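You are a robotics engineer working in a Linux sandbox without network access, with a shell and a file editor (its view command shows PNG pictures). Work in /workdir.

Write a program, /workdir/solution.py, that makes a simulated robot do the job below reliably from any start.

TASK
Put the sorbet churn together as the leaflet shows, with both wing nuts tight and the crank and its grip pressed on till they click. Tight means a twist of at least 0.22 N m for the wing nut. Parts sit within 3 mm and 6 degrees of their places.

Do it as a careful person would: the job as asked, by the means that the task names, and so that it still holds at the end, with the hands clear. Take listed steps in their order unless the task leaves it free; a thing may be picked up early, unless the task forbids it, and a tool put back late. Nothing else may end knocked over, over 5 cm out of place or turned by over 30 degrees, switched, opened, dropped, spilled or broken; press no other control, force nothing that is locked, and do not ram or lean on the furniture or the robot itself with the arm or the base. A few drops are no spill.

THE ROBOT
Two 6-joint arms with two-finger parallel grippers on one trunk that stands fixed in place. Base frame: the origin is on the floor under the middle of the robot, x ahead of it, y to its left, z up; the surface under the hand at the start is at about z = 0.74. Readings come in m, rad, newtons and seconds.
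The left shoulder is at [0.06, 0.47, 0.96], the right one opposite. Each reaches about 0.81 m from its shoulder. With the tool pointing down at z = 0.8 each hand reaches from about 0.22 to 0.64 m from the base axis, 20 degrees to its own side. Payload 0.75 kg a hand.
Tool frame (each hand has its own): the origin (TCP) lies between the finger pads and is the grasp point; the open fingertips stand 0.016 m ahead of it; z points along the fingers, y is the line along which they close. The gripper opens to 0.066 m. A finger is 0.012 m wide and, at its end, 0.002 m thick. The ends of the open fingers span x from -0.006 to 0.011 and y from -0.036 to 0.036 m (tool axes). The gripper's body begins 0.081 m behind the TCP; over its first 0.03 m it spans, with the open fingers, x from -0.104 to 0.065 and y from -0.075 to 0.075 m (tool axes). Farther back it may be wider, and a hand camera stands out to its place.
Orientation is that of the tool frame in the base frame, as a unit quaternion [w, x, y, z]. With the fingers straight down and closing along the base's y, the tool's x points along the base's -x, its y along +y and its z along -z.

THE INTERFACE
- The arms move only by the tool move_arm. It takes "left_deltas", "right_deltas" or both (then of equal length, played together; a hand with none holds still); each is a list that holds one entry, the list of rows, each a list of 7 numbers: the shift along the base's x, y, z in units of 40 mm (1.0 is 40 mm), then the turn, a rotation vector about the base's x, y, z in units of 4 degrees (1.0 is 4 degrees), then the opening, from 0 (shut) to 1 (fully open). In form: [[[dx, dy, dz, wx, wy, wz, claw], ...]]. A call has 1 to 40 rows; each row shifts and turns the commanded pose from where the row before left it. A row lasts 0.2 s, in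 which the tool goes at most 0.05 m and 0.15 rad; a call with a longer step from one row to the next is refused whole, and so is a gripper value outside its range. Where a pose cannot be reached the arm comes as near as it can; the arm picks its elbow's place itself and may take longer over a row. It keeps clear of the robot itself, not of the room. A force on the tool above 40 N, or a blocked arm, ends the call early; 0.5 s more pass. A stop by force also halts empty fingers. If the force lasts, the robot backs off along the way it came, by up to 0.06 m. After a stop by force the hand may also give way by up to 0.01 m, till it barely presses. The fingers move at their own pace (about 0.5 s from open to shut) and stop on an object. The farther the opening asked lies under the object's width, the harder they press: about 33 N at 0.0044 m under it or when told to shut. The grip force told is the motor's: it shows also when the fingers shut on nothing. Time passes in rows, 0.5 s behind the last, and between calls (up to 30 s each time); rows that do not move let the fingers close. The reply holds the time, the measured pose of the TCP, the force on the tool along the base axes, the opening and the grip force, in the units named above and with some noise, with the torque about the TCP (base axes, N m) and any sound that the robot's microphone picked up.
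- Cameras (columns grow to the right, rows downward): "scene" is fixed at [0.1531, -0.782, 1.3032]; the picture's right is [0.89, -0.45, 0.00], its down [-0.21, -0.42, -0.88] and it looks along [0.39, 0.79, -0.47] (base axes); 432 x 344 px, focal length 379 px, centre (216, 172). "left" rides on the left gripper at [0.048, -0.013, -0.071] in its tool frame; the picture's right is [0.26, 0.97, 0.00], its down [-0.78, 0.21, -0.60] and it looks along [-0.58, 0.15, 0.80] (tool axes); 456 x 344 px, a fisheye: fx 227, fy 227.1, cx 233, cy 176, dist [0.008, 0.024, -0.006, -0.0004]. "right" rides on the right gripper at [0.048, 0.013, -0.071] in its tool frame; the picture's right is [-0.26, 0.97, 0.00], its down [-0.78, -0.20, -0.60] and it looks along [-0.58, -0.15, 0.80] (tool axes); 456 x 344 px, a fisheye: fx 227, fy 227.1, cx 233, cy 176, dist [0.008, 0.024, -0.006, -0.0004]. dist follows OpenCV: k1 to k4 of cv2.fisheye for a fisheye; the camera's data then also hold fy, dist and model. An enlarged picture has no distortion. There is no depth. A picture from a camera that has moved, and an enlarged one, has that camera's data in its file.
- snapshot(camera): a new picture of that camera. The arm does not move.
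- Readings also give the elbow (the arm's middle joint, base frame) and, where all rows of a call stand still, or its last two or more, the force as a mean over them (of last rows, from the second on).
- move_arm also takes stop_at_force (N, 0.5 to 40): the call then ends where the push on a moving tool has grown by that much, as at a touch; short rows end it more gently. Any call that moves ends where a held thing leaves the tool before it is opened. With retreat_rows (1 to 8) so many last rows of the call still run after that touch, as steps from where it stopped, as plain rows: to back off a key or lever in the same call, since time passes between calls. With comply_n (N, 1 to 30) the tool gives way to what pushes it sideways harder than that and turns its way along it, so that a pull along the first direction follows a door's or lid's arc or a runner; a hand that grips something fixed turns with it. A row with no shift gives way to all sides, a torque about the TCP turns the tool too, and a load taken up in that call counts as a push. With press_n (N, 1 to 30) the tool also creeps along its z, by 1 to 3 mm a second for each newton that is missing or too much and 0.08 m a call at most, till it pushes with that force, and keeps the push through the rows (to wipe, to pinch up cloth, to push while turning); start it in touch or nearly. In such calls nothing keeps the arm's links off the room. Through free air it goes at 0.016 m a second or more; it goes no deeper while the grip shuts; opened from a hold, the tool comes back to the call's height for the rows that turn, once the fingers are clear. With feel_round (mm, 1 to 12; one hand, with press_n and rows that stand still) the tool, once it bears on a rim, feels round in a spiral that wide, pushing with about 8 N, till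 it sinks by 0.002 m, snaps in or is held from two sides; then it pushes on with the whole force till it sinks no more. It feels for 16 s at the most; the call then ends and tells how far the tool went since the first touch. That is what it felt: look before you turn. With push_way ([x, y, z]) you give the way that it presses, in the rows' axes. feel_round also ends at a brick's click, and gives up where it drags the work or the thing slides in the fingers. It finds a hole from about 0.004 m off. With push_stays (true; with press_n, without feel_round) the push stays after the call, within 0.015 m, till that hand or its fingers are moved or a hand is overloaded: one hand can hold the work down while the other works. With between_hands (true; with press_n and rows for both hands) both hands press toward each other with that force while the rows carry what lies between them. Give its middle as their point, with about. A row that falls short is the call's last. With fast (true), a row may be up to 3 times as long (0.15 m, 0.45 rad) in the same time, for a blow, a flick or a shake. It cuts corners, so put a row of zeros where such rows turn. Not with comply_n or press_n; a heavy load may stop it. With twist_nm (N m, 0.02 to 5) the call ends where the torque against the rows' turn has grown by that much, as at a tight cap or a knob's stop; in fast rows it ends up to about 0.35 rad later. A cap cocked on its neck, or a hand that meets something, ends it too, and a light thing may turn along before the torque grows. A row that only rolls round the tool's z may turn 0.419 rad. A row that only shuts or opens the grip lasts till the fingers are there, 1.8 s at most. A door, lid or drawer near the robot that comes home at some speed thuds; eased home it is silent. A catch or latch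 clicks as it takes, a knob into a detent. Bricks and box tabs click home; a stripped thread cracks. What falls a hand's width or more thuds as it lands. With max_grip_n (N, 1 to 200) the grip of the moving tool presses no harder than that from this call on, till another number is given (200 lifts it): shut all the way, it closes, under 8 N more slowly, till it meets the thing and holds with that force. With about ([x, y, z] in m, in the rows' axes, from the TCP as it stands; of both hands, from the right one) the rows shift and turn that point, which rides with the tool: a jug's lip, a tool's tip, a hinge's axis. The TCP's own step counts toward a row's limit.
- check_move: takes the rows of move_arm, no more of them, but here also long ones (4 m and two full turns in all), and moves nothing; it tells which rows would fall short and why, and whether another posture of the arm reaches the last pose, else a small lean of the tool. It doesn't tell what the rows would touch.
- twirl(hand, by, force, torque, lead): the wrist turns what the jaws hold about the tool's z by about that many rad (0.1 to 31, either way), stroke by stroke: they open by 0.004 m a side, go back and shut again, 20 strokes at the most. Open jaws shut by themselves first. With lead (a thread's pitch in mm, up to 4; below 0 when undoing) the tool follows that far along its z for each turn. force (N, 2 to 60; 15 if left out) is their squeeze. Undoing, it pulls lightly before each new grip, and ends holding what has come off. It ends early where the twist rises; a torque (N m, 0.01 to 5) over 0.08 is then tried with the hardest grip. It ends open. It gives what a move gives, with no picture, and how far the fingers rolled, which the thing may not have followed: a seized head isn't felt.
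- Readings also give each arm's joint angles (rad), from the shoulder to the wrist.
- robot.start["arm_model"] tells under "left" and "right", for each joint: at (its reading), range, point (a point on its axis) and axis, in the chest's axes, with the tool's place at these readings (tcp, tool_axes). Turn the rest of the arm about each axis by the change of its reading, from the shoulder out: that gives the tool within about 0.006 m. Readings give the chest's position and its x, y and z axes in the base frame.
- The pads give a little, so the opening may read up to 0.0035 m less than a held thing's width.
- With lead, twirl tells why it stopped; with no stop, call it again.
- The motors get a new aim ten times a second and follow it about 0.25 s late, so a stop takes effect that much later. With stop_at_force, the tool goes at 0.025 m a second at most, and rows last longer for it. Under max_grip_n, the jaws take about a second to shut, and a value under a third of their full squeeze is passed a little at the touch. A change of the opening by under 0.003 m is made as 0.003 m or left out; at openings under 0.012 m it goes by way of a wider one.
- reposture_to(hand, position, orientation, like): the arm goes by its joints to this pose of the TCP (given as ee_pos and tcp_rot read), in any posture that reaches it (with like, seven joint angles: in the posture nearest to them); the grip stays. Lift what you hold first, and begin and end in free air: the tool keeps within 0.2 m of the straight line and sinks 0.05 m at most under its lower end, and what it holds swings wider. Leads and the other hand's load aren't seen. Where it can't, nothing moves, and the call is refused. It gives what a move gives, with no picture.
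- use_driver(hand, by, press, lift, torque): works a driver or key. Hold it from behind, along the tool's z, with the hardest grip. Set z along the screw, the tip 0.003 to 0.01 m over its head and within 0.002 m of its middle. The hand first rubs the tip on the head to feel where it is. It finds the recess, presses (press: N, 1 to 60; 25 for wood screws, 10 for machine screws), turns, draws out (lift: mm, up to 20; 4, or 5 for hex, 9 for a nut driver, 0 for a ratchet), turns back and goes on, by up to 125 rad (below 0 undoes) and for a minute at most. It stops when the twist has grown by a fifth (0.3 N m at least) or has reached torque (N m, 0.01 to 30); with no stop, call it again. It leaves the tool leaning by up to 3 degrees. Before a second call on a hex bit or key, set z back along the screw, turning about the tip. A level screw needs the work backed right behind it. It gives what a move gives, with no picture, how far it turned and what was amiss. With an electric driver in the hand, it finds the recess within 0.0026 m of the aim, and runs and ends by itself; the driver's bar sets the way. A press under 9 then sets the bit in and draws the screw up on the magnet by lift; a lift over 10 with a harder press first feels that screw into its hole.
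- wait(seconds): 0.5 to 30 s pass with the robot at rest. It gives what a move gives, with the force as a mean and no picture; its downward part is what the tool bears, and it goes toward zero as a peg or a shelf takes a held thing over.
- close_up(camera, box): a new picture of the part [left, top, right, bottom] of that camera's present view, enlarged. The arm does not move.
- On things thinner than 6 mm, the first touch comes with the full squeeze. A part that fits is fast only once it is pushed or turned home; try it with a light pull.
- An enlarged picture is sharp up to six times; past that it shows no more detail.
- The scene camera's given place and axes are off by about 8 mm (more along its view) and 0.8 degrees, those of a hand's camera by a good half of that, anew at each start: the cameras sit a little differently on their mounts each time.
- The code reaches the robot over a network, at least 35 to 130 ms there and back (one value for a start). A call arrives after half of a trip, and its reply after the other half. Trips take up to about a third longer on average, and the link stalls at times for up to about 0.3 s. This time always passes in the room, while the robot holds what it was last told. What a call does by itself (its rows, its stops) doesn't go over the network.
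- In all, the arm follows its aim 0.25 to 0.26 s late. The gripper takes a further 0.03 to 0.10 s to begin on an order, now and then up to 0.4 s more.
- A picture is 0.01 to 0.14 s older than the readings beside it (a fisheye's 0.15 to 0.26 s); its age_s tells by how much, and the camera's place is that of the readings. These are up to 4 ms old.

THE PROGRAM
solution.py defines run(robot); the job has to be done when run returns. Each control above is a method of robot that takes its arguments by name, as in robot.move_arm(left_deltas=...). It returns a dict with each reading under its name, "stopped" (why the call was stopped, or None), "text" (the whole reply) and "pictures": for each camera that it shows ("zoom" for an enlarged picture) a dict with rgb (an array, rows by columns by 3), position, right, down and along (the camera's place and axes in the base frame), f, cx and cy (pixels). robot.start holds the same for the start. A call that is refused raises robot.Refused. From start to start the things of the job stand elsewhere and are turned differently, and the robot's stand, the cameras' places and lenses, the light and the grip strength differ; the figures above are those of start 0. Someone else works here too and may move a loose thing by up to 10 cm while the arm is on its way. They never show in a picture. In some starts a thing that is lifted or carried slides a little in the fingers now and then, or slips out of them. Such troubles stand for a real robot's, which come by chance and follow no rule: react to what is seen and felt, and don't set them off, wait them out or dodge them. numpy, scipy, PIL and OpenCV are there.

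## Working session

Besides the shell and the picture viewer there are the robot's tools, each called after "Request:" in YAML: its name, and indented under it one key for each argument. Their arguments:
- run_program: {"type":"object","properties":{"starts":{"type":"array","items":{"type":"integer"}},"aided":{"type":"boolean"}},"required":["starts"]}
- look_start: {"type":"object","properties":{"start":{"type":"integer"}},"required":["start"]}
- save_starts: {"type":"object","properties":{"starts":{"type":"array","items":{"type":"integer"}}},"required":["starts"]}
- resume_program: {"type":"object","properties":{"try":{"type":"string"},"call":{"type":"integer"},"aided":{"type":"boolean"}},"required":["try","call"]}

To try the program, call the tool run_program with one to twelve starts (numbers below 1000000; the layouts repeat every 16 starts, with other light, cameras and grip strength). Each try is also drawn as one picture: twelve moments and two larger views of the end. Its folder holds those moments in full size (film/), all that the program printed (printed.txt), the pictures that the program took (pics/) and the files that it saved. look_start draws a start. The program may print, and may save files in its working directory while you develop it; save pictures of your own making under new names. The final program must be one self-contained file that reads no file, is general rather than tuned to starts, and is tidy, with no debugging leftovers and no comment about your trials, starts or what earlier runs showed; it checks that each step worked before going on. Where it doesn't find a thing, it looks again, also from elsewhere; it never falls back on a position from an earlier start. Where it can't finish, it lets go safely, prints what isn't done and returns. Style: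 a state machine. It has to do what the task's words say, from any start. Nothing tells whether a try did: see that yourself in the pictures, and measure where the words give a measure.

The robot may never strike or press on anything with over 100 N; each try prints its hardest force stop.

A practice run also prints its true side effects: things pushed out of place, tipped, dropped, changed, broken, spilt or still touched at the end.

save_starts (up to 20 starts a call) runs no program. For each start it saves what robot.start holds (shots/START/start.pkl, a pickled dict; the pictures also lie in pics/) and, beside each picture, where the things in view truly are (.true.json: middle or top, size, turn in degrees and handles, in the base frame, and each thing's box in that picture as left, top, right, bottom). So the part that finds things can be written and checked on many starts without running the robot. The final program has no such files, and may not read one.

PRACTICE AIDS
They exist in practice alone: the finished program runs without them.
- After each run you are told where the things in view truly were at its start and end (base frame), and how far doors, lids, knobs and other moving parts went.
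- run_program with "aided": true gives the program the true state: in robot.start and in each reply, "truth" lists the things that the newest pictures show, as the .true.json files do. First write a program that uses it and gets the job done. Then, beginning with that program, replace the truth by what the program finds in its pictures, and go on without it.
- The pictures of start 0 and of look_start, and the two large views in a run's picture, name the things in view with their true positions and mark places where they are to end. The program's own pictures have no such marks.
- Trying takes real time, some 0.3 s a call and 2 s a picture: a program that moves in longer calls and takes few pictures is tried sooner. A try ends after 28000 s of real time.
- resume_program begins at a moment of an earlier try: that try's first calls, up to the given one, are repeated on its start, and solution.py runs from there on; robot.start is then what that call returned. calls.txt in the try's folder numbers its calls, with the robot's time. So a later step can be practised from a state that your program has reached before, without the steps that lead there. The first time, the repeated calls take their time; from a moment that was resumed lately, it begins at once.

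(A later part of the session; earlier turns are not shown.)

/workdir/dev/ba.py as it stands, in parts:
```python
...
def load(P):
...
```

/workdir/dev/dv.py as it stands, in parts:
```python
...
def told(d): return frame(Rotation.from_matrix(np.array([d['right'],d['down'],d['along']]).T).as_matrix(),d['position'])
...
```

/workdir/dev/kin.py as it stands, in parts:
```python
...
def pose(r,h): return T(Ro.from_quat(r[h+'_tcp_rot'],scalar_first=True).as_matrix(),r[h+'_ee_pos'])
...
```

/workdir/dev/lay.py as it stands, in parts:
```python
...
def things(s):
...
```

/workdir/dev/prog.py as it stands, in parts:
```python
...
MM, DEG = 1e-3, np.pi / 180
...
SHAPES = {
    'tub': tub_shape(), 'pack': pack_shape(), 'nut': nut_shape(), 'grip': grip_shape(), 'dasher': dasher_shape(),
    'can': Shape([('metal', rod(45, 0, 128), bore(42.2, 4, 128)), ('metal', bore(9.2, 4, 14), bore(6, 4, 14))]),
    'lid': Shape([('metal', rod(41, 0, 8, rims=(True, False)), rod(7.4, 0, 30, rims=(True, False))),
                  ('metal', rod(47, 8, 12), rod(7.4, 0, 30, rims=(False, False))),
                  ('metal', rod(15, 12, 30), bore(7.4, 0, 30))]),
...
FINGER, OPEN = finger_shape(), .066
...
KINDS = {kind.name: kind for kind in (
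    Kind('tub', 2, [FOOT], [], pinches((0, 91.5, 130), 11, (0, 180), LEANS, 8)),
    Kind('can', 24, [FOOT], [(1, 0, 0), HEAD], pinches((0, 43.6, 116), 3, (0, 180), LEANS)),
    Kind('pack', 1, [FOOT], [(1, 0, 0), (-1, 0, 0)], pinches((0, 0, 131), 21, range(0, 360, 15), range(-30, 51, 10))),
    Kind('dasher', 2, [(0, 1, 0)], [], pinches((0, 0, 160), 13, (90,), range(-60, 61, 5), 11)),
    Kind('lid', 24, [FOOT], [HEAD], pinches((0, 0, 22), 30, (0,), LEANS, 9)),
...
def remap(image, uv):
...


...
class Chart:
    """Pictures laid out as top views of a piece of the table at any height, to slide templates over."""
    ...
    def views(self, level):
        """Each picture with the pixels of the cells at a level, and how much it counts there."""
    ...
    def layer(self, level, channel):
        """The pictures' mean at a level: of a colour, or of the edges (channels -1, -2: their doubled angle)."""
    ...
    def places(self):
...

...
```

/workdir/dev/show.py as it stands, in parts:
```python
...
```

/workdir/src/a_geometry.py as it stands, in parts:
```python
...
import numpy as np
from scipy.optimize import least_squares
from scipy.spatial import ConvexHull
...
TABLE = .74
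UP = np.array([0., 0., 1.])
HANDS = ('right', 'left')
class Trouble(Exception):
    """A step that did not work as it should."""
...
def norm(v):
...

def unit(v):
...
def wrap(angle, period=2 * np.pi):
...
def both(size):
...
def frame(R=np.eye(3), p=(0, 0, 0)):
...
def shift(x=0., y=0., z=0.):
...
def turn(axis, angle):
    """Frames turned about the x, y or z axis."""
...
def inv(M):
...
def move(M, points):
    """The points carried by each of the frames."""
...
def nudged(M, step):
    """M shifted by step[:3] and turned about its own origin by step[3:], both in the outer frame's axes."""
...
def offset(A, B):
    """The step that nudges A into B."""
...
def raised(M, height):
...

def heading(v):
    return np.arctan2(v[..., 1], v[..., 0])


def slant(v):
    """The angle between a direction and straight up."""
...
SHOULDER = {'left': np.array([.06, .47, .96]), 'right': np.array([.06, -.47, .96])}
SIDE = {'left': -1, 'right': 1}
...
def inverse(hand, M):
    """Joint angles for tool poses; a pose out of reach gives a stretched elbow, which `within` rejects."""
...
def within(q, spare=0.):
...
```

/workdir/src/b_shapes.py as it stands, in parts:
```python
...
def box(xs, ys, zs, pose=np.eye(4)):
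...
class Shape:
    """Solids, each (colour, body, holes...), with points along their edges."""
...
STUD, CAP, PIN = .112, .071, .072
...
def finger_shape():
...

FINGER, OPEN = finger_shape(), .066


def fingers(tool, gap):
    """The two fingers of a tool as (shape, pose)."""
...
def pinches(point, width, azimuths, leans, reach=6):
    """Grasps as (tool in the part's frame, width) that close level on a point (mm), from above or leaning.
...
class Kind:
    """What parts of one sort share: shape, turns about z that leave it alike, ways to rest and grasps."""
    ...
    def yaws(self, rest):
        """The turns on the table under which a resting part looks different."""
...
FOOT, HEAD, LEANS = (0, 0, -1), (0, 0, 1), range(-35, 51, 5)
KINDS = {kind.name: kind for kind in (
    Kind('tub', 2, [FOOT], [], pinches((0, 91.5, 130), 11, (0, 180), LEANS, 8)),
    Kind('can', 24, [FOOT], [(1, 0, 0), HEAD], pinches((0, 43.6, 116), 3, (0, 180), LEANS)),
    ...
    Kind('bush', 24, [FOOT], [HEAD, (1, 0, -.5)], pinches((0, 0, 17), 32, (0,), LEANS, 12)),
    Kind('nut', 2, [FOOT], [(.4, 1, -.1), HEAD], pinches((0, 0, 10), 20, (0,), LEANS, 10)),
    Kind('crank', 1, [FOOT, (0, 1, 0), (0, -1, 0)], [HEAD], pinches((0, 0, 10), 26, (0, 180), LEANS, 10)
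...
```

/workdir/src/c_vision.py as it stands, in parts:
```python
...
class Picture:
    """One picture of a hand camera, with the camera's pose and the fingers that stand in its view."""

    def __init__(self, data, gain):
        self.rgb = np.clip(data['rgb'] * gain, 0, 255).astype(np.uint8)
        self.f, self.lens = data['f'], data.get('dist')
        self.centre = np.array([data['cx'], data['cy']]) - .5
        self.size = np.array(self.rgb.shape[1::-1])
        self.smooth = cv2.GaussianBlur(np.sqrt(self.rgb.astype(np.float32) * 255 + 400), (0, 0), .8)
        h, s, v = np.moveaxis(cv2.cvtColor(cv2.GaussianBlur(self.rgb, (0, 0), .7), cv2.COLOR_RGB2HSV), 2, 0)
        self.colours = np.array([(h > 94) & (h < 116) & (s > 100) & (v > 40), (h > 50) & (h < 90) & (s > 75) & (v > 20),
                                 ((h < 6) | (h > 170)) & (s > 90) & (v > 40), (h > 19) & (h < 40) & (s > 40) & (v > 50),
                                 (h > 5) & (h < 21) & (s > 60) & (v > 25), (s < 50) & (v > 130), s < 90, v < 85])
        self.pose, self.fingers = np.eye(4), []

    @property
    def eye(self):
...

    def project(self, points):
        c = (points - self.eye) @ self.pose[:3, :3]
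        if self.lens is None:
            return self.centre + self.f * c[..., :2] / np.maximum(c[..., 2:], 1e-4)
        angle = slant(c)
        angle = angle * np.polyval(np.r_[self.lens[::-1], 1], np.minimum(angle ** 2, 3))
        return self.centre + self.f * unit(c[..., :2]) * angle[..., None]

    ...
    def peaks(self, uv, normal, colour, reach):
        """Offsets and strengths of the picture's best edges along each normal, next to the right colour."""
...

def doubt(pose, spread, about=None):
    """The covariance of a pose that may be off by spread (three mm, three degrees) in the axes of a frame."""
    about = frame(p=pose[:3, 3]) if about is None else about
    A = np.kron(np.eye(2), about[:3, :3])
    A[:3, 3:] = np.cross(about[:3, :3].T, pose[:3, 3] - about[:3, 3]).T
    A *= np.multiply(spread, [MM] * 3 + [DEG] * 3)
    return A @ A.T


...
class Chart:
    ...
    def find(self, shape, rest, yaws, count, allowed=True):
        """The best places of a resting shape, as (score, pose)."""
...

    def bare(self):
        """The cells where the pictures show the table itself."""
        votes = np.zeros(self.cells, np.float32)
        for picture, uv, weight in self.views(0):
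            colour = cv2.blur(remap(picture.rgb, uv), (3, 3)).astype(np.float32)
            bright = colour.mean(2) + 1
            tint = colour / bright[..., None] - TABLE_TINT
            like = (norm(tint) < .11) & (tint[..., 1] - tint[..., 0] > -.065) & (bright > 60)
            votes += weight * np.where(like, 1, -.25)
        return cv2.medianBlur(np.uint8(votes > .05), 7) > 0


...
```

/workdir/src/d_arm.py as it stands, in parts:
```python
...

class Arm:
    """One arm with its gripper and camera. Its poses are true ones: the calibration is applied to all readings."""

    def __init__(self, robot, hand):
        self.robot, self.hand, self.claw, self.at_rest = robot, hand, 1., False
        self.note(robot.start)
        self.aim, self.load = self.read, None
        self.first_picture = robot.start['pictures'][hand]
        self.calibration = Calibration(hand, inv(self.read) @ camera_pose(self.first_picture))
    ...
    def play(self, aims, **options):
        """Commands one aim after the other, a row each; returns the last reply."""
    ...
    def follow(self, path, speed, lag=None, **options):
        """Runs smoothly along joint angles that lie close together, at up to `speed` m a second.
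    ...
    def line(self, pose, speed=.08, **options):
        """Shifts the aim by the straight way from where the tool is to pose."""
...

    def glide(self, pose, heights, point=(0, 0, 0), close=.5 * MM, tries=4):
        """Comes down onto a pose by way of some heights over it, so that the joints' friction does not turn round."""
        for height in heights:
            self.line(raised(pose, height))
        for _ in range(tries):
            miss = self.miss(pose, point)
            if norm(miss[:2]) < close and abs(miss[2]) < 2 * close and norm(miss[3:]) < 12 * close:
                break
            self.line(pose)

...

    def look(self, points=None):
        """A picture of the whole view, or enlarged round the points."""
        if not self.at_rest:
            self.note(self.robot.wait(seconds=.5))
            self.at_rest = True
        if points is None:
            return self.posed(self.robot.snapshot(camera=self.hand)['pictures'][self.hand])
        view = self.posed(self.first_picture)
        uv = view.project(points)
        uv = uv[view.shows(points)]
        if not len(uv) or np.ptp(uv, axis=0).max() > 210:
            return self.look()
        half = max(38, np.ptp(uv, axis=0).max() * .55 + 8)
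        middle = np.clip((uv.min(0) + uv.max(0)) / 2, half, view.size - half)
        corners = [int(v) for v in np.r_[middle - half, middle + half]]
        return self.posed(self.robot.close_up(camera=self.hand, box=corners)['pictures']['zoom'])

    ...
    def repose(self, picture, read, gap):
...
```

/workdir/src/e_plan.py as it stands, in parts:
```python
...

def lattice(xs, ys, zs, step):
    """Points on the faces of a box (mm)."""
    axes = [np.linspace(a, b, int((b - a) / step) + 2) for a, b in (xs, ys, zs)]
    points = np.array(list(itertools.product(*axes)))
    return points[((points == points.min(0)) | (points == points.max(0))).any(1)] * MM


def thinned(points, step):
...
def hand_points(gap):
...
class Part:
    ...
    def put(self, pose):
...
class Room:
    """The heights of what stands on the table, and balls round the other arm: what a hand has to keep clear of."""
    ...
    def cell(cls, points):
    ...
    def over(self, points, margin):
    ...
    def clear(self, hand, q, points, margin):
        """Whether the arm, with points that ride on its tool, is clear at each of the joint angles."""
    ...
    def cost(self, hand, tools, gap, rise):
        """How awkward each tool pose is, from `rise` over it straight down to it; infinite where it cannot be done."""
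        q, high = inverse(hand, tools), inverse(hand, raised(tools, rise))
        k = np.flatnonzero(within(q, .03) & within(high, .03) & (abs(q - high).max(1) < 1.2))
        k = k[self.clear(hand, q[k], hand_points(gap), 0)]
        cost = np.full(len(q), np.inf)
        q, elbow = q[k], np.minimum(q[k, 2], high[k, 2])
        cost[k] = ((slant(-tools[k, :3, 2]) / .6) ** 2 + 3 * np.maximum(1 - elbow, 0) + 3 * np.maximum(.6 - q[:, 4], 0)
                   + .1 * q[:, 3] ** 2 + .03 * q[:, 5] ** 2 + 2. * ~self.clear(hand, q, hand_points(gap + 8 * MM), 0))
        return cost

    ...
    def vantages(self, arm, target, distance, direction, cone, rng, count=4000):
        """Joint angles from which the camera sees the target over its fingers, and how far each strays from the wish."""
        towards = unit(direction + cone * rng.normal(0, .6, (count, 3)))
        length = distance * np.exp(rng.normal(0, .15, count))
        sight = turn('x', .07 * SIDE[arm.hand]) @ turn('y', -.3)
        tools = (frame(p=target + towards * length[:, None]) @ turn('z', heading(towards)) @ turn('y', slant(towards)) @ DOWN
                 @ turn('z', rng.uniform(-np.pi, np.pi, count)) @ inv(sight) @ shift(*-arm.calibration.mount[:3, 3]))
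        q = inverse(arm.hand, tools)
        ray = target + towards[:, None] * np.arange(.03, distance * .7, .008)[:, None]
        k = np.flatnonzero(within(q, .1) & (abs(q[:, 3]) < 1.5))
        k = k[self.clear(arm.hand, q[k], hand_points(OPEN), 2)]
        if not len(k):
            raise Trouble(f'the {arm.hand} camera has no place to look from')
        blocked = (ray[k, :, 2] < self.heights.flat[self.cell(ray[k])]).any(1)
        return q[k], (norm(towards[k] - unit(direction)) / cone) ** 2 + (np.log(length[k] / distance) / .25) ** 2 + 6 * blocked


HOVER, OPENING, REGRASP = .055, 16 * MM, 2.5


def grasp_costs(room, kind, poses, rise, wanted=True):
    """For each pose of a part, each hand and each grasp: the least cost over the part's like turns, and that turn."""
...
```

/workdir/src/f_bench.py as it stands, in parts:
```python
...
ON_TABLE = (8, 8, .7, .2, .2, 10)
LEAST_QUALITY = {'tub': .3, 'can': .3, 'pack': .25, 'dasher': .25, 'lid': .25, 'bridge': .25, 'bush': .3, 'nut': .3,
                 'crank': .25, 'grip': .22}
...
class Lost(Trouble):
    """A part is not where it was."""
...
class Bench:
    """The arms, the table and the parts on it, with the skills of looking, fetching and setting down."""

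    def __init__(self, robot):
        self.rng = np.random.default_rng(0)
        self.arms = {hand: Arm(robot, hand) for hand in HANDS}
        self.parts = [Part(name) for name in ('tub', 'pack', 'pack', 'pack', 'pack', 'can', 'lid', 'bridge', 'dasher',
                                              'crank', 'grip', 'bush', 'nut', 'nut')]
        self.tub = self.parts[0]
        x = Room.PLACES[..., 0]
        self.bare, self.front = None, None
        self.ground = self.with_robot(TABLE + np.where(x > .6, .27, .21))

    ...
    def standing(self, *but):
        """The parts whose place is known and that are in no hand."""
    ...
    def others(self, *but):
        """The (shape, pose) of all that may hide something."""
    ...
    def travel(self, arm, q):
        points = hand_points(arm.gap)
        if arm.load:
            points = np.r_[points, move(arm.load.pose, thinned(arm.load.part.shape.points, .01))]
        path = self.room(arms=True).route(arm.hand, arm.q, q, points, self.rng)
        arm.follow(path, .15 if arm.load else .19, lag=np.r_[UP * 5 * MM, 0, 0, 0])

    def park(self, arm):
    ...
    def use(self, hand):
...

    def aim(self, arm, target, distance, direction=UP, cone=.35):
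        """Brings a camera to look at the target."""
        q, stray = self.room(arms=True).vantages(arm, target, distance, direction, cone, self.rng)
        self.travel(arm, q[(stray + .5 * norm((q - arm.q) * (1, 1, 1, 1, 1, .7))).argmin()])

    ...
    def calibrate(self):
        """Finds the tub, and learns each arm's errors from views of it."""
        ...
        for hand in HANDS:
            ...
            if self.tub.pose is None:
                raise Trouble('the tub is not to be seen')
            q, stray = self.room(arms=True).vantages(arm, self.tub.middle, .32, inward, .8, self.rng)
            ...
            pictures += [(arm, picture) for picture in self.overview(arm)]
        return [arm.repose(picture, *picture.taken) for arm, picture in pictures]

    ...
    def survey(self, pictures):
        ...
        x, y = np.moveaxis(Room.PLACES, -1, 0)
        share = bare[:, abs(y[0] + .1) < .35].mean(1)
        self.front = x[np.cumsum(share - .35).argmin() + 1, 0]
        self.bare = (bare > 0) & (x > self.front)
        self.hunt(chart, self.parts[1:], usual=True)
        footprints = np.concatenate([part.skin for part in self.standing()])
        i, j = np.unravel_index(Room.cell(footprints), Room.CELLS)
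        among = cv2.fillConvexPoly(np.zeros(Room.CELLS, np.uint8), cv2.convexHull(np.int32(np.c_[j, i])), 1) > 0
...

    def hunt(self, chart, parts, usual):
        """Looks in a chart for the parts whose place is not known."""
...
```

View /workdir/v/layouts.png

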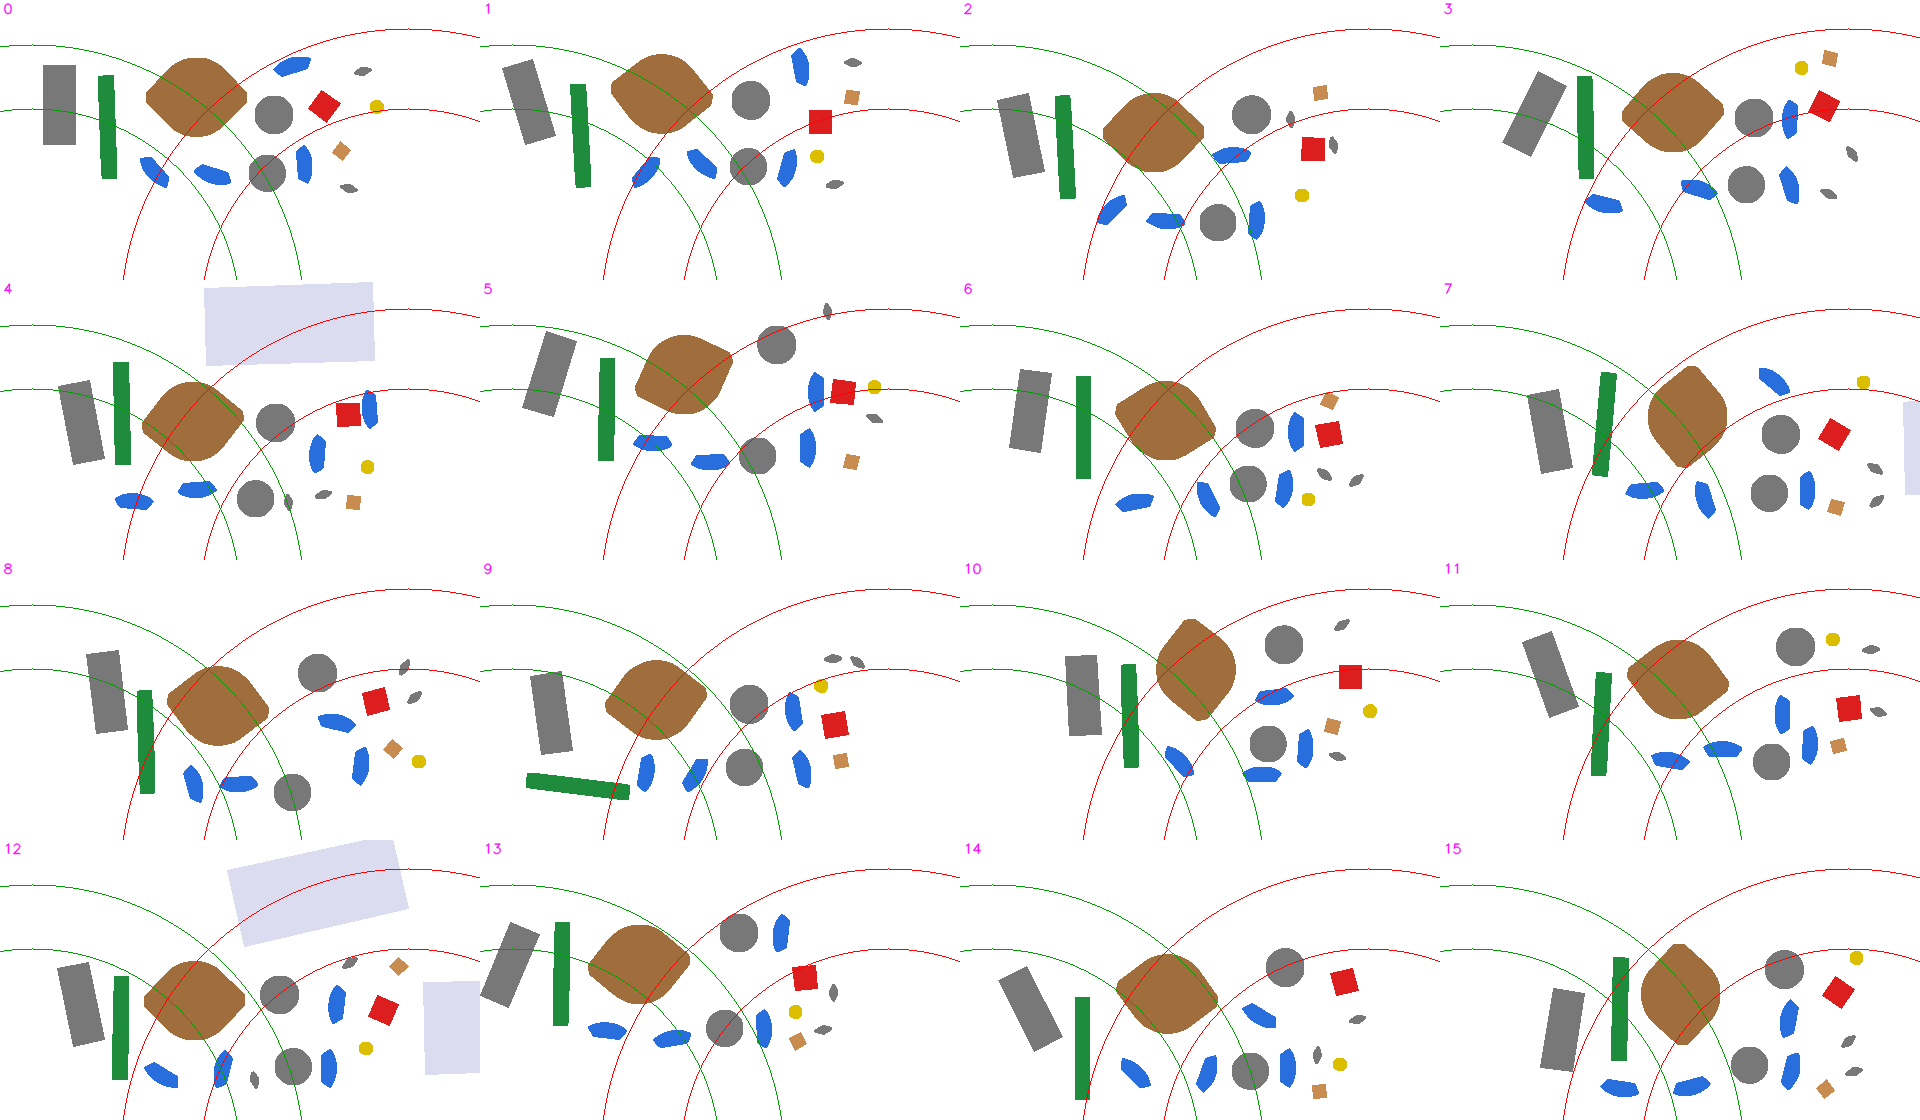

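```bash
cd /workdir && ls runs/010_start0/ck runs/010_start5/ck && cat dev/dv.py | head -30 && cat > dev/off.py <<'EOF'
# offline: load checkpoints
import pickle,sys,os
exec(open('/workdir/dev/prog.py').read())
np.set_printoptions(precision=1, suppress=True, linewidth=200)
def fmt(v): return np.r_[v[:3]/MM,v[3:]/DEG]
class _U(pickle.Unpickler):
    def persistent_load(s,k): return None if k=='robot' else KINDS[k[1:]] if k[0]=='K' else SHAPES.get(k[1:],FINGER) if k[0]=='S' else globals()[k[1:]]
def ck(t,n): return _U(open(f'/workdir/runs/{t}/ck/{n}.pkl','rb')).load()
def top(chart):
    tot=0;w=1e-3
    for p,uv,we in chart.views(0): tot=tot+remap(p.rgb,uv)*we[...,None];w=w+we
    return (tot/w[...,None]).astype(np.uint8)
EOF
cat > dev/t20.py <<'EOF'
exec(open('/workdir/dev/off.py').read())
ims=[]
for t in ('010_start0','010_start5'):
    n=sorted(int(f[:-4]) for f in os.listdir(f'/workdir/runs/{t}/ck'))[0]
    b,pics=ck(t,n)
    ch=Chart(pics,(.1,-.72),(.92,.62))
    e=ch.layer(0,-1);P=ch.places()
    prof=e[:,abs(P[0,:,1]+.05)<.4].mean(1)
    print([(round(P[i,0,0],3),round(float(prof[i]),2)) for i in range(1,len(prof)-1) if abs(prof[i])>.08 and abs(prof[i])>=max(abs(prof[i-1]),abs(prof[i+1]))])
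    ims.append(top(ch)[::-1,::-1])
cv2.imwrite('/workdir/v/a.png',np.hstack(ims)[...,::-1])
EOF
python3 dev/t20.py
```

```text
runs/010_start0/ck:
115.pkl
96.pkl

runs/010_start5/ck:
95.pkl
import pickle,time,json,sys
from prog import *
from show import sheet
np.set_printoptions(precision=1,suppress=True,linewidth=200)
def draw(pic,items,scale=1,fing=False):
    im=cv2.resize(pic.rgb,None,fx=scale,fy=scale,interpolation=cv2.INTER_CUBIC)
    for i,(s,M) in enumerate(items):
        uv=pic.outline(s,M,[a for j,a in enumerate(items) if j!=i],3000)[1]
        for u in (uv+.5)*scale-.5: cv2.circle(im,(int(u[0]*16),int(u[1]*16)),10,(255,0,255),-1,cv2.LINE_AA,4)
    if fing:
        for s,M in pic.fingers:
            for u in (pic.project(move(M,s.points))+.5)*scale-.5:
                if abs(u).max()<3000: cv2.circle(im,(int(u[0]*16),int(u[1]*16)),12,(0,255,0),-1,cv2.LINE_AA,4)
    return im
def told(d): return frame(Rotation.from_matrix(np.array([d['right'],d['down'],d['along']]).T).as_matrix(),d['position'])
def fmt(v): return np.r_[v[:3]/MM,v[3:]/DEG]
NAMES={'churn tub':'tub','churn can':'can','cold pack':'pack','dasher':'dasher','can lid':'lid','churn bridge':'bridge','brass bush':'bush','wing nut':'nut','crank':'crank','crank grip':'grip'}
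[(np.float64(0.118), 0.15), (np.float64(0.134), 0.25), (np.float64(0.14), 0.25), (np.float64(0.162), 0.38), (np.float64(0.33), 0.34), (np.float64(0.444), 0.09), (np.float64(0.516), 0.11), (np.float64(0.58), -0.09), (np.float64(0.588), -0.11), (np.float64(0.682), 0.17), (np.float64(0.688), 0.15), (np.float64(0.732), 0.14), (np.float64(0.742), 0.14), (np.float64(0.748), 0.13), (np.float64(0.754), 0.13), (np.float64(0.766), 0.13), (np.float64(0.774), 0.15), (np.float64(0.782), 0.11), (np.float64(0.8), 0.09), (np.float64(0.852), 0.11)]
[(np.float64(0.132), 0.4), (np.float64(0.144), 0.28), (np.float64(0.166), 0.42), (np.float64(0.336), 0.42), (np.float64(0.382), 0.09), (np.float64(0.45), 0.17), (np.float64(0.456), 0.17), (np.float64(0.522), 0.11), (np.float64(0.568), 0.1), (np.float64(0.572), 0.13), (np.float64(0.584), -0.1), (np.float64(0.592), -0.1), (np.float64(0.614), -0.1), (np.float64(0.686), 0.19), (np.float64(0.692), 0.15), (np.float64(0.742), 0.13), (np.float64(0.804), 0.26), (np.float64(0.814), 0.19), (np.float64(0.824), 0.42), (np.float64(0.83), 0.23)]
```

View /workdir/v/a.png

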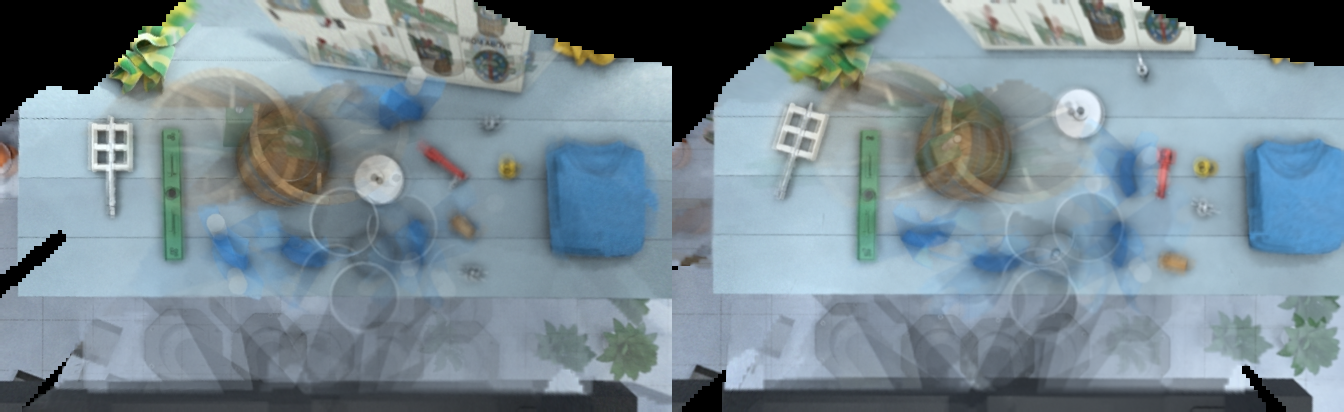

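```bash
cd /workdir && python3 - <<'EOF'
import re
def sub(f,a,b,n=1):
    s=open(f).read(); assert a in s,(f,a); open(f,'w').write(s.replace(a,b,n))
sub('src/a_geometry.py','from scipy.optimize','from scipy.linalg import block_diag\nfrom scipy.optimize')
sub('src/a_geometry.py','''def heading(v):''','''def backed(tool, length):
    return tool @ shift(z=-length)


def heading(v):''')
f='src/c_vision.py'
sub(f,'''        self.pose, self.fingers = np.eye(4), []
''','''        self.pose, self.fingers, self.slack = np.eye(4), [], 1e-12 * np.eye(6)
''')
sub(f,'''    """One picture of a hand camera, with the camera's pose and the fingers that stand in its view."""''',
'''    """One picture of a hand camera: its pose, that pose's covariance (slack) and the fingers in its view."""''')
sub(f,'''    def project(self, points):''','''    def anchor(self, pose, fit):
        """Corrects the camera's pose by the fit of a thing that is known to stand at pose."""
        change = pose @ inv(fit.pose)
        self.pose, self.fingers = change @ self.pose, [(shape, change @ finger) for shape, finger in self.fingers]
        self.slack = carried(fit.covariance, self.eye - pose[:3, 3])

    def project(self, points):''')
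s=open(f).read()
a=s.index('def doubt(');b=s.index('# ---',a)
s=s[:a]+'''def carried(covariance, way):
    """The covariance of a pose, told at a point that lies `way` from where it was told."""
    A = np.eye(6)
    A[:3, 3:] = np.cross(np.eye(3), way).T
    return A @ covariance @ A.T


def doubt(pose, spread, about=None):
    """The covariance of a pose that may be off by spread (three mm, three degrees) in the axes of a frame."""
    about = frame(p=pose[:3, 3]) if about is None else about
    A = np.kron(np.eye(2), about[:3, :3]) * np.multiply(spread, [MM] * 3 + [DEG] * 3)
    return carried(A @ A.T, pose[:3, 3] - about[:3, 3])


class Fit:
    """A shape's pose drawn onto the edges of pictures, from a guess with a covariance and from coarse to fine.

    Each picture may see the shape a little apart from that pose, as far as its slack allows.
    """

    def __init__(self, shape, guess, covariance, pictures, others=(), coarse=3 * MM, fine=.25 * MM):
        self.pose, self.quality, self.count = guess, 0., 0
        prior = np.linalg.inv(block_diag(covariance, *[carried(p.slack, guess[:3, 3] - p.eye) for p in pictures]))
        apart, information = np.zeros((len(pictures), 6)), 0
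        shares = np.c_[np.ones(len(pictures)), np.eye(len(pictures))]
        for blur in np.geomspace(coarse, fine, 2 + int(np.log2(coarse / fine))):
            rows = [(np.kron(shares[k], J), *rest) for k, picture in enumerate(pictures)
                    for J, *rest in self.rows(picture, shape, nudged(self.pose, apart[k]), others, blur)]
            if not rows:
                self.quality = 0.
                break
            J, where, strength, sigma, noise = (np.concatenate(column) for column in zip(*rows))
            step, back = np.zeros(len(prior)), prior @ np.r_[offset(self.pose, guess), -apart.ravel()]
            for _ in range(5):
                near = strength * np.exp(-.5 * ((where - (J @ step)[:, None]) / sigma[:, None]) ** 2)
                total = near.sum(1) + 1e-12
                trust = total / (total + .3)
                weighted = J.T * trust / noise
                information = weighted @ J
                step = np.linalg.solve(information + prior, weighted @ ((near * where).sum(1) / total) + back)
            self.pose, self.quality, self.count = nudged(self.pose, step[:6]), trust.mean(), len(trust)
            apart += step[6:].reshape(-1, 6)
        self.covariance = np.linalg.inv(information + prior)[:6, :6]

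    @staticmethod
    def rows(picture, shape, pose, others, blur):
        points, uv, normal, colour, edge = picture.outline(shape, pose, others)
        if len(points) < 8:
            return []
        scale = picture.f / norm(points - picture.eye)
        sigma = np.clip(blur * scale, .9, 30)
        slope = np.array([((picture.project(points + 1e-5 * e) - uv) * normal).sum(1) * 1e5 for e in np.eye(3)]).T
        noise = sigma ** 2 + np.minimum(np.bincount(edge)[edge], 30) * ((.12 * MM * scale) ** 2 + .02)
        return [(np.c_[slope, np.cross(points - pose[:3, 3], slope)],
                 *picture.peaks(uv, normal, colour, int(2.5 * np.median(sigma)) + 2), sigma, noise)]


'''+s[b:]
open(f,'w').write(s)
sub(f,'''    def bare(self):''','''    def front(self, nearest):
        """Where the table begins: the last long straight edge before the nearest thing that stands on it."""
        x, y = np.moveaxis(self.places(), -1, 0)
        strength = self.layer(0, -1)[:, abs(y[0]) < .45].mean(1) * (x[:, 0] < nearest) * (x[:, 0] > nearest - .09)
        edges = x[strength > max(.15, .7 * strength.max()), 0]
        return edges.max() if len(edges) else nearest

    def bare(self):''')
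f='src/b_shapes.py'
sub(f,'''FINGER, OPEN = finger_shape(), .066
''','''FINGER, OPEN = finger_shape(), .066
BODY = Shape([('dark', box(both(22), both(75), (-105, -78))), ('dark', box((38, 65), both(24), (-90, -64))),
              ('dark', box((-104, 40), both(32), (-235, -84)))], 20 * MM)
''')
sub(f,'''    Kind('tub', 2, [FOOT], [], pinches((0, 91.5, 130), 11, (0, 180), LEANS, 8)),''',
'''    Kind('tub', 2, [FOOT], [], [(turn('z', a * DEG) @ grasp, width) for a in (-55, -40, -25, -11, 11, 25, 40, 55)
                                for grasp, width in pinches((0, 91.5, 130), 11, (0, 180), range(-30, 51, 10), 8)]),''')
sub(f,'''pinches((0, 0, 10), 20, (0,), LEANS, 10)),''','''pinches((0, 0, 10), 20, (0,), LEANS, 10)),''')
f='src/d_arm.py'
s=open(f).read()
a=s.index('    def glide(');b=s.index('    def look(')
s=s[:a]+'''    def glide(self, pose, before, way=UP, point=(0, 0, 0), close=.5 * MM, tries=3):
        """Comes onto a pose by stations some lengths before it, so that the joints' friction does not turn round."""
        for length in before:
            self.line(frame(p=way * length) @ pose)
        for _ in range(tries):
            miss = self.miss(pose, point)
            if norm(miss[:2]) < close and abs(miss[2]) < 2 * close and norm(miss[3:]) < 20 * close:
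                break
            self.line(pose)

    def relax(self):
        """Brings the aim back to the tool, so that the arm no longer pushes."""
        self.play(np.array([raised(self.read, SAG / 2)]))

    def grip(self, gap):
        self.claw = min(gap / OPEN, 1.)
        self.play(np.array([self.aim]))

'''+s[b:]
s=s.replace('''class Arm:''','''SAG = 11 * MM


class Arm:''')
open(f,'w').write(s)
f='src/e_plan.py'
sub(f,'''        """How awkward each tool pose is, from `rise` over it straight down to it; infinite where it cannot be done."""
        q, high = inverse(hand, tools), inverse(hand, raised(tools, rise))
        k = np.flatnonzero(within(q, .03) & within(high, .03) & (abs(q - high).max(1) < 1.2))
        k = k[self.clear(hand, q[k], hand_points(gap), 0)]
''','''        """How awkward each tool pose is to come to from behind and from `rise` over it; infinite if it is not."""
        q, high, behind = (inverse(hand, poses) for poses in (tools, raised(tools, rise), backed(tools, HOVER)))
        k = np.flatnonzero(within(np.array([q, high, behind]), .03).all(0)
                           & (np.maximum(abs(q - high), abs(q - behind)).max(1) < 1.2))
        k = k[self.clear(hand, q[k], hand_points(gap), 0)]
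        k = k[self.clear(hand, behind[k], hand_points(gap), 1)]
''')
sub(f,'''        k = k[self.clear(arm.hand, q[k], hand_points(OPEN), 2)]
        if not len(k):
''','''        k = k[self.clear(arm.hand, q[k], hand_points(OPEN), 2)]
        if len(k) < 10 and cone < 1:
            return self.vantages(arm, target, 1.1 * distance, direction, 1.5 * cone, rng)
        if not len(k):
''')
sub(f,"HOVER, OPENING, REGRASP = .055, 16 * MM, 2.5\n\n\n","")
sub(f,"def lattice(xs","HOVER, OPENING, REGRASP = .055, 16 * MM, 2.5\n\n\ndef lattice(xs")
f='src/f_bench.py'
sub(f,'''        share = bare[:, abs(y[0] + .1) < .35].mean(1)
        self.front = x[np.cumsum(share - .35).argmin() + 1, 0]
        self.bare = (bare > 0) & (x > self.front)
        self.hunt(chart, self.parts[1:], usual=True)
        footprints = np.concatenate([part.skin for part in self.standing()])
''','''        self.bare = bare > 0
        self.hunt(chart, self.parts[1:], usual=True)
        footprints = np.concatenate([part.skin for part in self.standing()])
        self.front = chart.front(footprints[:, 0].min())
        self.bare &= x > self.front
''')
sub(f,"self.bare, self.front = None, None","self.bare, self.front = None, .18")
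sub(f,'''        return [arm.repose(picture, *picture.taken) for arm, picture in pictures]''',
'''        for arm, picture in pictures:
            arm.repose(picture, *picture.taken).slack = doubt(picture.pose, (.7, .7, .7, .1, .1, .1))
        return [picture for _, picture in pictures]''')
sub(f,'''    def aim(self, arm, target, distance, direction=UP, cone=.35):
        """Brings a camera to look at the target."""
''','''    def aim(self, arm, target, distance, direction=None, cone=.35):
        """Brings a camera to look at the target, by default from as nearly over it as the arm likes."""
        inward = (SHOULDER[arm.hand] - target) * (1, 1, 0)
        direction = UP + unit(inward) * max(norm(inward) - .5, 0) / .3 if direction is None else direction
''')
sub(f,'''        arm.follow(path, .15 if arm.load else .19, lag=np.r_[UP * 5 * MM, 0, 0, 0])
''','''        arm.follow(path, .15 if arm.load else .19, lag=np.r_[UP * SAG / 2, 0, 0, 0])
''')
sub(f,'''"""The arms, the table and the parts on it, with the skills of looking, fetching and setting down."""''','''"""The arms, the table and the parts on it, with the skills of moving about and finding things."""''')
EOF
cat > src/g_hands.py <<'EOF'


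# ---------------------------------------------------------------------------------------------------- handling

IN_HAND = (1.5, 1, 1.5, 2, 4, 3)
AXLE = .07


class Load:
    """A part in a hand: its pose in the tool's frame and its width between the fingers."""

    def __init__(self, part, pose, width):
        self.part, self.pose, self.width = part, pose, width


class Handler(Bench):
    """Picks parts up, sets them down and draws the tub over the table."""

    def __init__(self, robot):
        super().__init__(robot)
        self.reserved = np.zeros((0, 3))

    def sight(self, arm, part, spread=ON_TABLE):
        """Measures a standing part with one camera."""
        picture = arm.look(move(part.pose, part.shape.points) + self.rng.uniform(-.01, .01, part.shape.points.shape))
        fit = Fit(part.shape, part.pose, doubt(part.pose, spread), [picture], self.others(part))
        if fit.quality < LEAST_QUALITY[part.name]:
            raise Lost(part)
        part.put(fit.pose)

    def take(self, arm, part, grasp, width):
        """Shuts the fingers on a part, after a last look at it."""
        arm.claw = min((width + OPENING) / OPEN, 1.)
        self.travel(arm, inverse(arm.hand, backed(part.pose @ grasp, HOVER)))
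        self.sight(arm, part, (4, 4, 1.5, .5, .5, 5))
        tool = part.pose @ grasp
        part.failed.append((arm.hand, tool))
        arm.glide(tool, (.03, .012, .004), -tool[:3, 2], close=.8 * MM)
        if norm(arm.miss(tool)[:3]) > 4 * MM:
            raise Trouble(f'the fingers did not get to the {part.name}')
        arm.grip(0)
        if not max(width - 4.5 * MM, .3 * MM) < arm.gap < width + 2.5 * MM:
            raise Trouble(f'the fingers did not get the {part.name}')
        part.failed.pop()
        arm.load = Load(part, inv(grasp), width)

    def pick(self, arm, part, grasp, width):
        self.take(arm, part, grasp, width)
        arm.line(raised(arm.tool, HOVER + SAG))
        self.feel(arm)

    def feel(self, arm):
        """Measures how a part sits in the fingers, with that hand's camera."""
        load = arm.load
        picture = arm.look(move(arm.tool @ load.pose, load.part.shape.points))
        guess = arm.tool @ load.pose
        fit = Fit(load.part.shape, guess, doubt(guess, IN_HAND, arm.tool), [picture])
        if fit.quality > LEAST_QUALITY[load.part.name]:
            load.pose = inv(arm.tool) @ fit.pose

    def release(self, arm):
        """Opens the fingers and draws them back."""
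        load = arm.load
        load.part.put(arm.tool @ load.pose)
        arm.grip(load.width + OPENING)
        arm.load = None
        arm.line(raised(backed(arm.tool, HOVER), SAG / 2))

    def set_down(self, arm, pose):
        part = arm.load.part
        self.travel(arm, inverse(arm.hand, raised(pose @ inv(arm.load.pose), HOVER)))
        self.feel(arm)
        tool = pose @ inv(arm.load.pose)
        arm.glide(tool, (.025, .008, -.003), tries=0)
        if arm.miss(tool)[2] < -5 * MM:
            arm.line(raised(tool, HOVER))
            raise Trouble(f'something is in the way of the {part.name}')
        self.release(arm)
        part.put(pose)
        self.sight(arm, part, (4, 4, 1.5, .5, .5, 5))

    def stops(self, part, rests):
        """Free places on the table for a part, the roomiest first."""
        room = Room(self.ground, [other.skin for other in self.standing(part)] + [self.reserved])
        free = cv2.distanceTransform(np.uint8(self.bare & (room.heights < TABLE + MM)), cv2.DIST_L2, 5) * Room.STEP
        reach = np.min([norm(Room.PLACES - shoulder[:2]) for shoulder in SHOULDER.values()], 0)
        poses = []
        for rest in rests:
            turns = turn('z', np.arange(0, 2 * np.pi if len(part.kind.yaws(rest)) > 1 else .1, np.pi / 6)) @ rest
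            outline = thinned(move(rest, part.shape.points) * (1, 1, 0), .01)
            least = min(np.ptp(outline, axis=0)[:2]) / 2 + .012
            cells = (free > least) & (reach > .27) & (reach < .6) & (np.indices(Room.CELLS) % 3 == 0).all(0)
            places = shift(*Room.PLACES[cells].T, TABLE)[:, None] @ turns
            spare = free.flat[Room.cell(move(places @ inv(rest), outline))].min(-1)
            for k in range(len(turns)):
                roomy = np.minimum(spare[:, k], .04)
                for _ in range(10):
                    if roomy.max(initial=0) > .012:
                        poses.append(places[roomy.argmax(), k])
                        roomy[norm(places[:, k, :2, 3] - poses[-1][:2, 3]) < .06] = 0
        return np.array(poses)

    # ---- the tub

    def tub_goal(self):
        """Where both arms reach into the tub, and the right hand stands upright over both studs."""
        x = max(self.front + .095, .38)
        reach = min(.5 + (x - .38) / 2, .53)
        way = np.array([x - SHOULDER['right'][0], 0])
        way[1] = np.sqrt(reach ** 2 - way[0] ** 2)
        now = heading(self.tub.pose[:, 0])
        return shift(*SHOULDER['right'][:2] + way, TABLE) @ turn('z', now + wrap(heading(way) + np.pi / 2 - now, np.pi))

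    def tub_is_handy(self):
        studs = move(self.tub.pose, [(k * STUD, 0, 0) for k in both(1)])
        miss = offset(self.tub.pose, self.tub_goal())
        return norm(studs[:, :2] - SHOULDER['right'][:2]).max() < .555 and norm(miss[:2]) < .025 and miss[0] < .015

    def tub_way(self, grip, goal):
        """The poses by which the tub, led by a point of its rim, comes to its goal: it trails like a cart."""
        axle = shift(*-AXLE * unit(grip[:2])) @ turn('z', heading(grip))
        start, end = self.tub.pose @ axle, goal @ axle
        way, first = end[:2, 3] - start[:2, 3], heading(start[:, 0])
        course = first + wrap(heading(way) - first) if norm(way) > .012 else first
        marks = np.array([(*start[:2, 3], first), (*start[:2, 3], course), (*end[:2, 3], course),
                          (*end[:2, 3], course + wrap(heading(end[:, 0]) - course))])
        length = np.r_[0, np.cumsum(norm(np.diff(marks, axis=0) * (1, 1, .16)) + 1e-9)]
        x, y, yaw = (np.interp(np.linspace(0, length[-1], 40), length, column) for column in marks.T)
        return shift(x, y, TABLE) @ turn('z', yaw) @ inv(axle), length[-1] / 39

    def plan_draw(self):
        """The hand, the grasp and the tub's poses of the pull that brings it nearest to its goal."""
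        tub, goal, plans = self.tub, self.tub_goal(), []
        room = Room(self.ground, [tub.skin])
        grasps = (tub.kind.alike[:, None] @ tub.kind.grasps).reshape(-1, 4, 4)
        for hand in HANDS:
            costs = room.cost(hand, tub.pose @ grasps, tub.kind.widths[0] + OPENING, .02)
            for grasp, cost in zip(grasps[costs < np.inf], costs[costs < np.inf]):
                poses, step = self.tub_way(grasp[:3, 3], goal)
                q = inverse(hand, poses @ grasp)
                good = within(q, .08) & within(inverse(hand, backed(poses @ grasp, HOVER)), .03)
                done = int(np.cumprod(good & (abs(np.diff(q, axis=0, prepend=q[:1])).max(1) < .2)).sum())
                if done > 3:
                    left = norm(offset(poses[done - 1], goal) * (1, 1, 1, 0, 0, .1))
                    plans.append((left + .35 * step * done + .004 * cost, hand, grasp, poses[:done]))
        if not plans:
            raise Trouble('no hand can draw the tub')
        return min(plans, key=lambda plan: plan[0])[1:]

    def in_the_way(self, hand, grasp, poses):
        """Reserves the ground that the tub needs, and tells the parts that stand on it or in the hand's way."""
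        goal = self.tub_goal()
        onward = [nudged(poses[-1], k * offset(poses[-1], goal)) for k in np.linspace(0, 1, 12)]
        shadow = thinned(move(inv(self.tub.pose), self.tub.skin), 8 * MM)
        disc = thinned(lattice(both(97), both(97), (0, 1), 4), 4 * MM)
        disc = disc[norm(disc) < .097]
        sweep = np.r_[poses, onward]
        self.reserved = move(sweep[::2], np.r_[shadow, disc + UP * .02]).reshape(-1, 3)
        low, high = (Room(np.zeros(Room.CELLS, np.float32), [move(sweep, points).reshape(-1, 3)])
                     for points in (disc, shadow))
        tools = np.r_[poses @ grasp, backed(poses[[0, -1]] @ grasp, HOVER)]
        points = move(tools, hand_points(.03)).reshape(-1, 3)
        return [part for part in self.standing(self.tub) if not part.fitted and (
            (low.over(part.skin * (1, 1, 0), 2) < -TABLE).any()
            or (high.over(part.skin[part.skin[:, 2] > TABLE + .09] * (1, 1, 0), 2) < -TABLE).any()
            or Room(np.zeros(Room.CELLS, np.float32), [part.skin]).over(points, 1).min() < 0)]

    def draw(self, hand, grasp, poses):
        """Draws the tub along, lifting a little so that it does not tip."""
        arm, tub, before = self.use(hand), self.tub, self.tub.pose
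        self.take(arm, tub, grasp, tub.kind.widths[0])
        arm.play(np.array([raised(arm.aim, .018)]))
        arm.follow(inverse(hand, np.r_[[arm.tool], poses[2:] @ grasp]), .05)
        arm.line(nudged(arm.tool, arm.miss(poses[-1] @ grasp) * (1, 1, 0, 0, 0, 1)))
        arm.relax()
        self.release(arm)
        self.find_tub(arm, tub.pose)

    def find_tub(self, arm, near):
        """Measures the tub anew; what is fitted in it has gone along."""
        tub, before = self.tub, self.tub.pose
        for distance in (.3, .42, .36):
            self.aim(arm, move(near, tub.shape.middle), distance, np.array([-.4, -.4 * SIDE[arm.hand], 1]))
            picture = arm.look()
            chart = Chart([picture], near[:2, 3] - .25, near[:2, 3] + .25)
            for _, guess in chart.find(tub.shape, np.eye(4), tub.kind.yaws(np.eye(4)), 1):
                guess = min(guess @ tub.kind.alike, key=lambda pose: norm(offset(pose, near)))
                fit = Fit(tub.shape, guess, doubt(guess, ON_TABLE), [picture, arm.look(move(guess, tub.shape.points))])
                if fit.quality > LEAST_QUALITY['tub']:
                    for part in self.standing():
                        if part.fitted or part is tub:
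                            part.put(fit.pose @ inv(before) @ part.pose)
                    return
        raise Trouble('the tub is not to be seen')
EOF
cat > dev/t21.py <<'EOF'
exec(open('/workdir/dev/off.py').read())
import time
b=ck('010_start0',115);b.__class__=Handler;b.reserved=np.zeros((0,3));b.front=.33
b.bare&=Room.PLACES[...,0]>.33
t=time.time();g=b.tub_goal();print(g[:3,3],heading(g[:,0])/DEG)
hand,grasp,poses=b.plan_draw();print(time.time()-t,hand,grasp[:3,3]/MM,slant(-grasp[:3,2])/DEG,len(poses),fmt(offset(poses[-1],g)))
bl=b.in_the_way(hand,grasp,poses);print([(p.name,p.middle/MM) for p in bl],time.time()-t)
for p in bl:
    s=b.stops(p,p.kind.usual);print(p.name,len(s),time.time()-t,np.unique((s[:,:2,3]*100).round(),axis=0).astype(int).tolist() if len(s) else '')
EOF
python3 build.py && python3 dev/t21.py
```

```text
1424 lines
[ 0.4 -0.1  0.7] 135.68804573323092
0.03429293632507324 left [ 22.5  88.8 136.1] 40.00000000006828 40 [ 0. -0.  0.  0.  0.  0.]
[('pack', array([410.2,  16. , 815.1])), ('pack', array([ 438.9, -211.7,  816.9])), ('can', array([ 416.6, -121. ,  804.1])), ('lid', array([ 562.6, -137. ,  757.4]))] 0.1115870475769043
pack 120 0.1772303581237793 [[37, -48], [38, -48], [38, 44], [39, -47], [39, -42], [39, 38], [39, 44], [39, 45], [40, -41], [40, 35], [40, 38], [40, 45], [41, -42], [41, -41], [41, 35], [41, 36], [41, 37], [41, 38], [41, 42], [41, 45], [41, 46], [42, -43], [42, -41], [42, 37], [42, 41], [42, 45], [43, -41], [43, -40], [43, 44], [44, -40], [45, 39], [45, 43], [46, 12], [46, 36], [47, -42], [47, -41], [47, 34], [47, 35], [47, 36], [47, 45], [48, -41], [48, -40], [48, 35], [48, 45], [48, 55], [49, -41], [49, 55], [49, 57], [50, -39], [50, 18], [50, 19], [51, -40], [51, -39], [51, -37], [51, 18], [51, 20], [51, 45], [51, 46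], [51, 50], [51, 53], [51, 55], [52, 49], [52, 50], [53, 21], [53, 48], [53, 49], [54, 20], [54, 47], [54, 53], [55, 50], [55, 51], [56, 51], [57, 51], [57, 52], [58, 51], [58, 52], [59, 51], [60, 52], [61, 50], [61, 51], [62, 51], [63, -31], [63, -30], [63, 52], [64, 52], [65, -45], [65, -44], [65, -43], [65, -42], [65, 51], [65, 52], [66, -44], [66, -43], [66, 51], [66, 52], [66, 53]]
pack 120 0.22477984428405762 [[37, -48], [38, -48], [38, 44], [39, -47], [39, -42], [39, 38], [39, 44], [39, 45], [40, -41], [40, -26], [40, -24], [40, 35], [40, 38], [40, 45], [41, -42], [41, -41], [41, -25], [41, -24], [41, 35], [41, 36], [41, 37], [41, 38], [41, 42], [41, 45], [41, 46], [42, -43], [42, -41], [42, 37], [42, 41], [42, 45], [43, -41], [43, -40], [43, 44], [44, -40], [45, 39], [45, 43], [46, 12], [47, -42], [47, -41], [47, 34], [47, 35], [47, 36], [47, 45], [48, -41], [48, -40], [48, 45], [48, 55], [49, -41], [49, 55], [49, 57], [50, -39], [50, 18], [51, -40], [51, -39], [51, -37], [51, 18], [51, 45], [51, 46], [51, 50], [51, 53], [51, 55], [52, 49], [52, 50], [53, 21], [53, 48], [53, 49], [54, 20], [54, 47], [54, 53], [55, 50], [55, 51], [56, 51], [57, 51], [57, 52], [58, 51], [58, 52], [59, 51], [60, 52], [61, 50], [61, 51], [62, 51], [63, -31], [63, -30], [63, 52], [64, 52], [65, -45], [65, -42], [65, 51], [65, 52], [66, -44], [66, -43], [66, 51], [66, 52], [66, 53]]
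can 9 0.25151872634887695 [[40, -41], [40, 43], [41, 37], [46, -41], [50, 56], [51, 47], [55, 51], [65, -43], [65, 51]]
lid 6 0.278273344039917 [[40, -41], [41, 41], [46, -41], [51, 47], [55, 51], [62, 51]]
```

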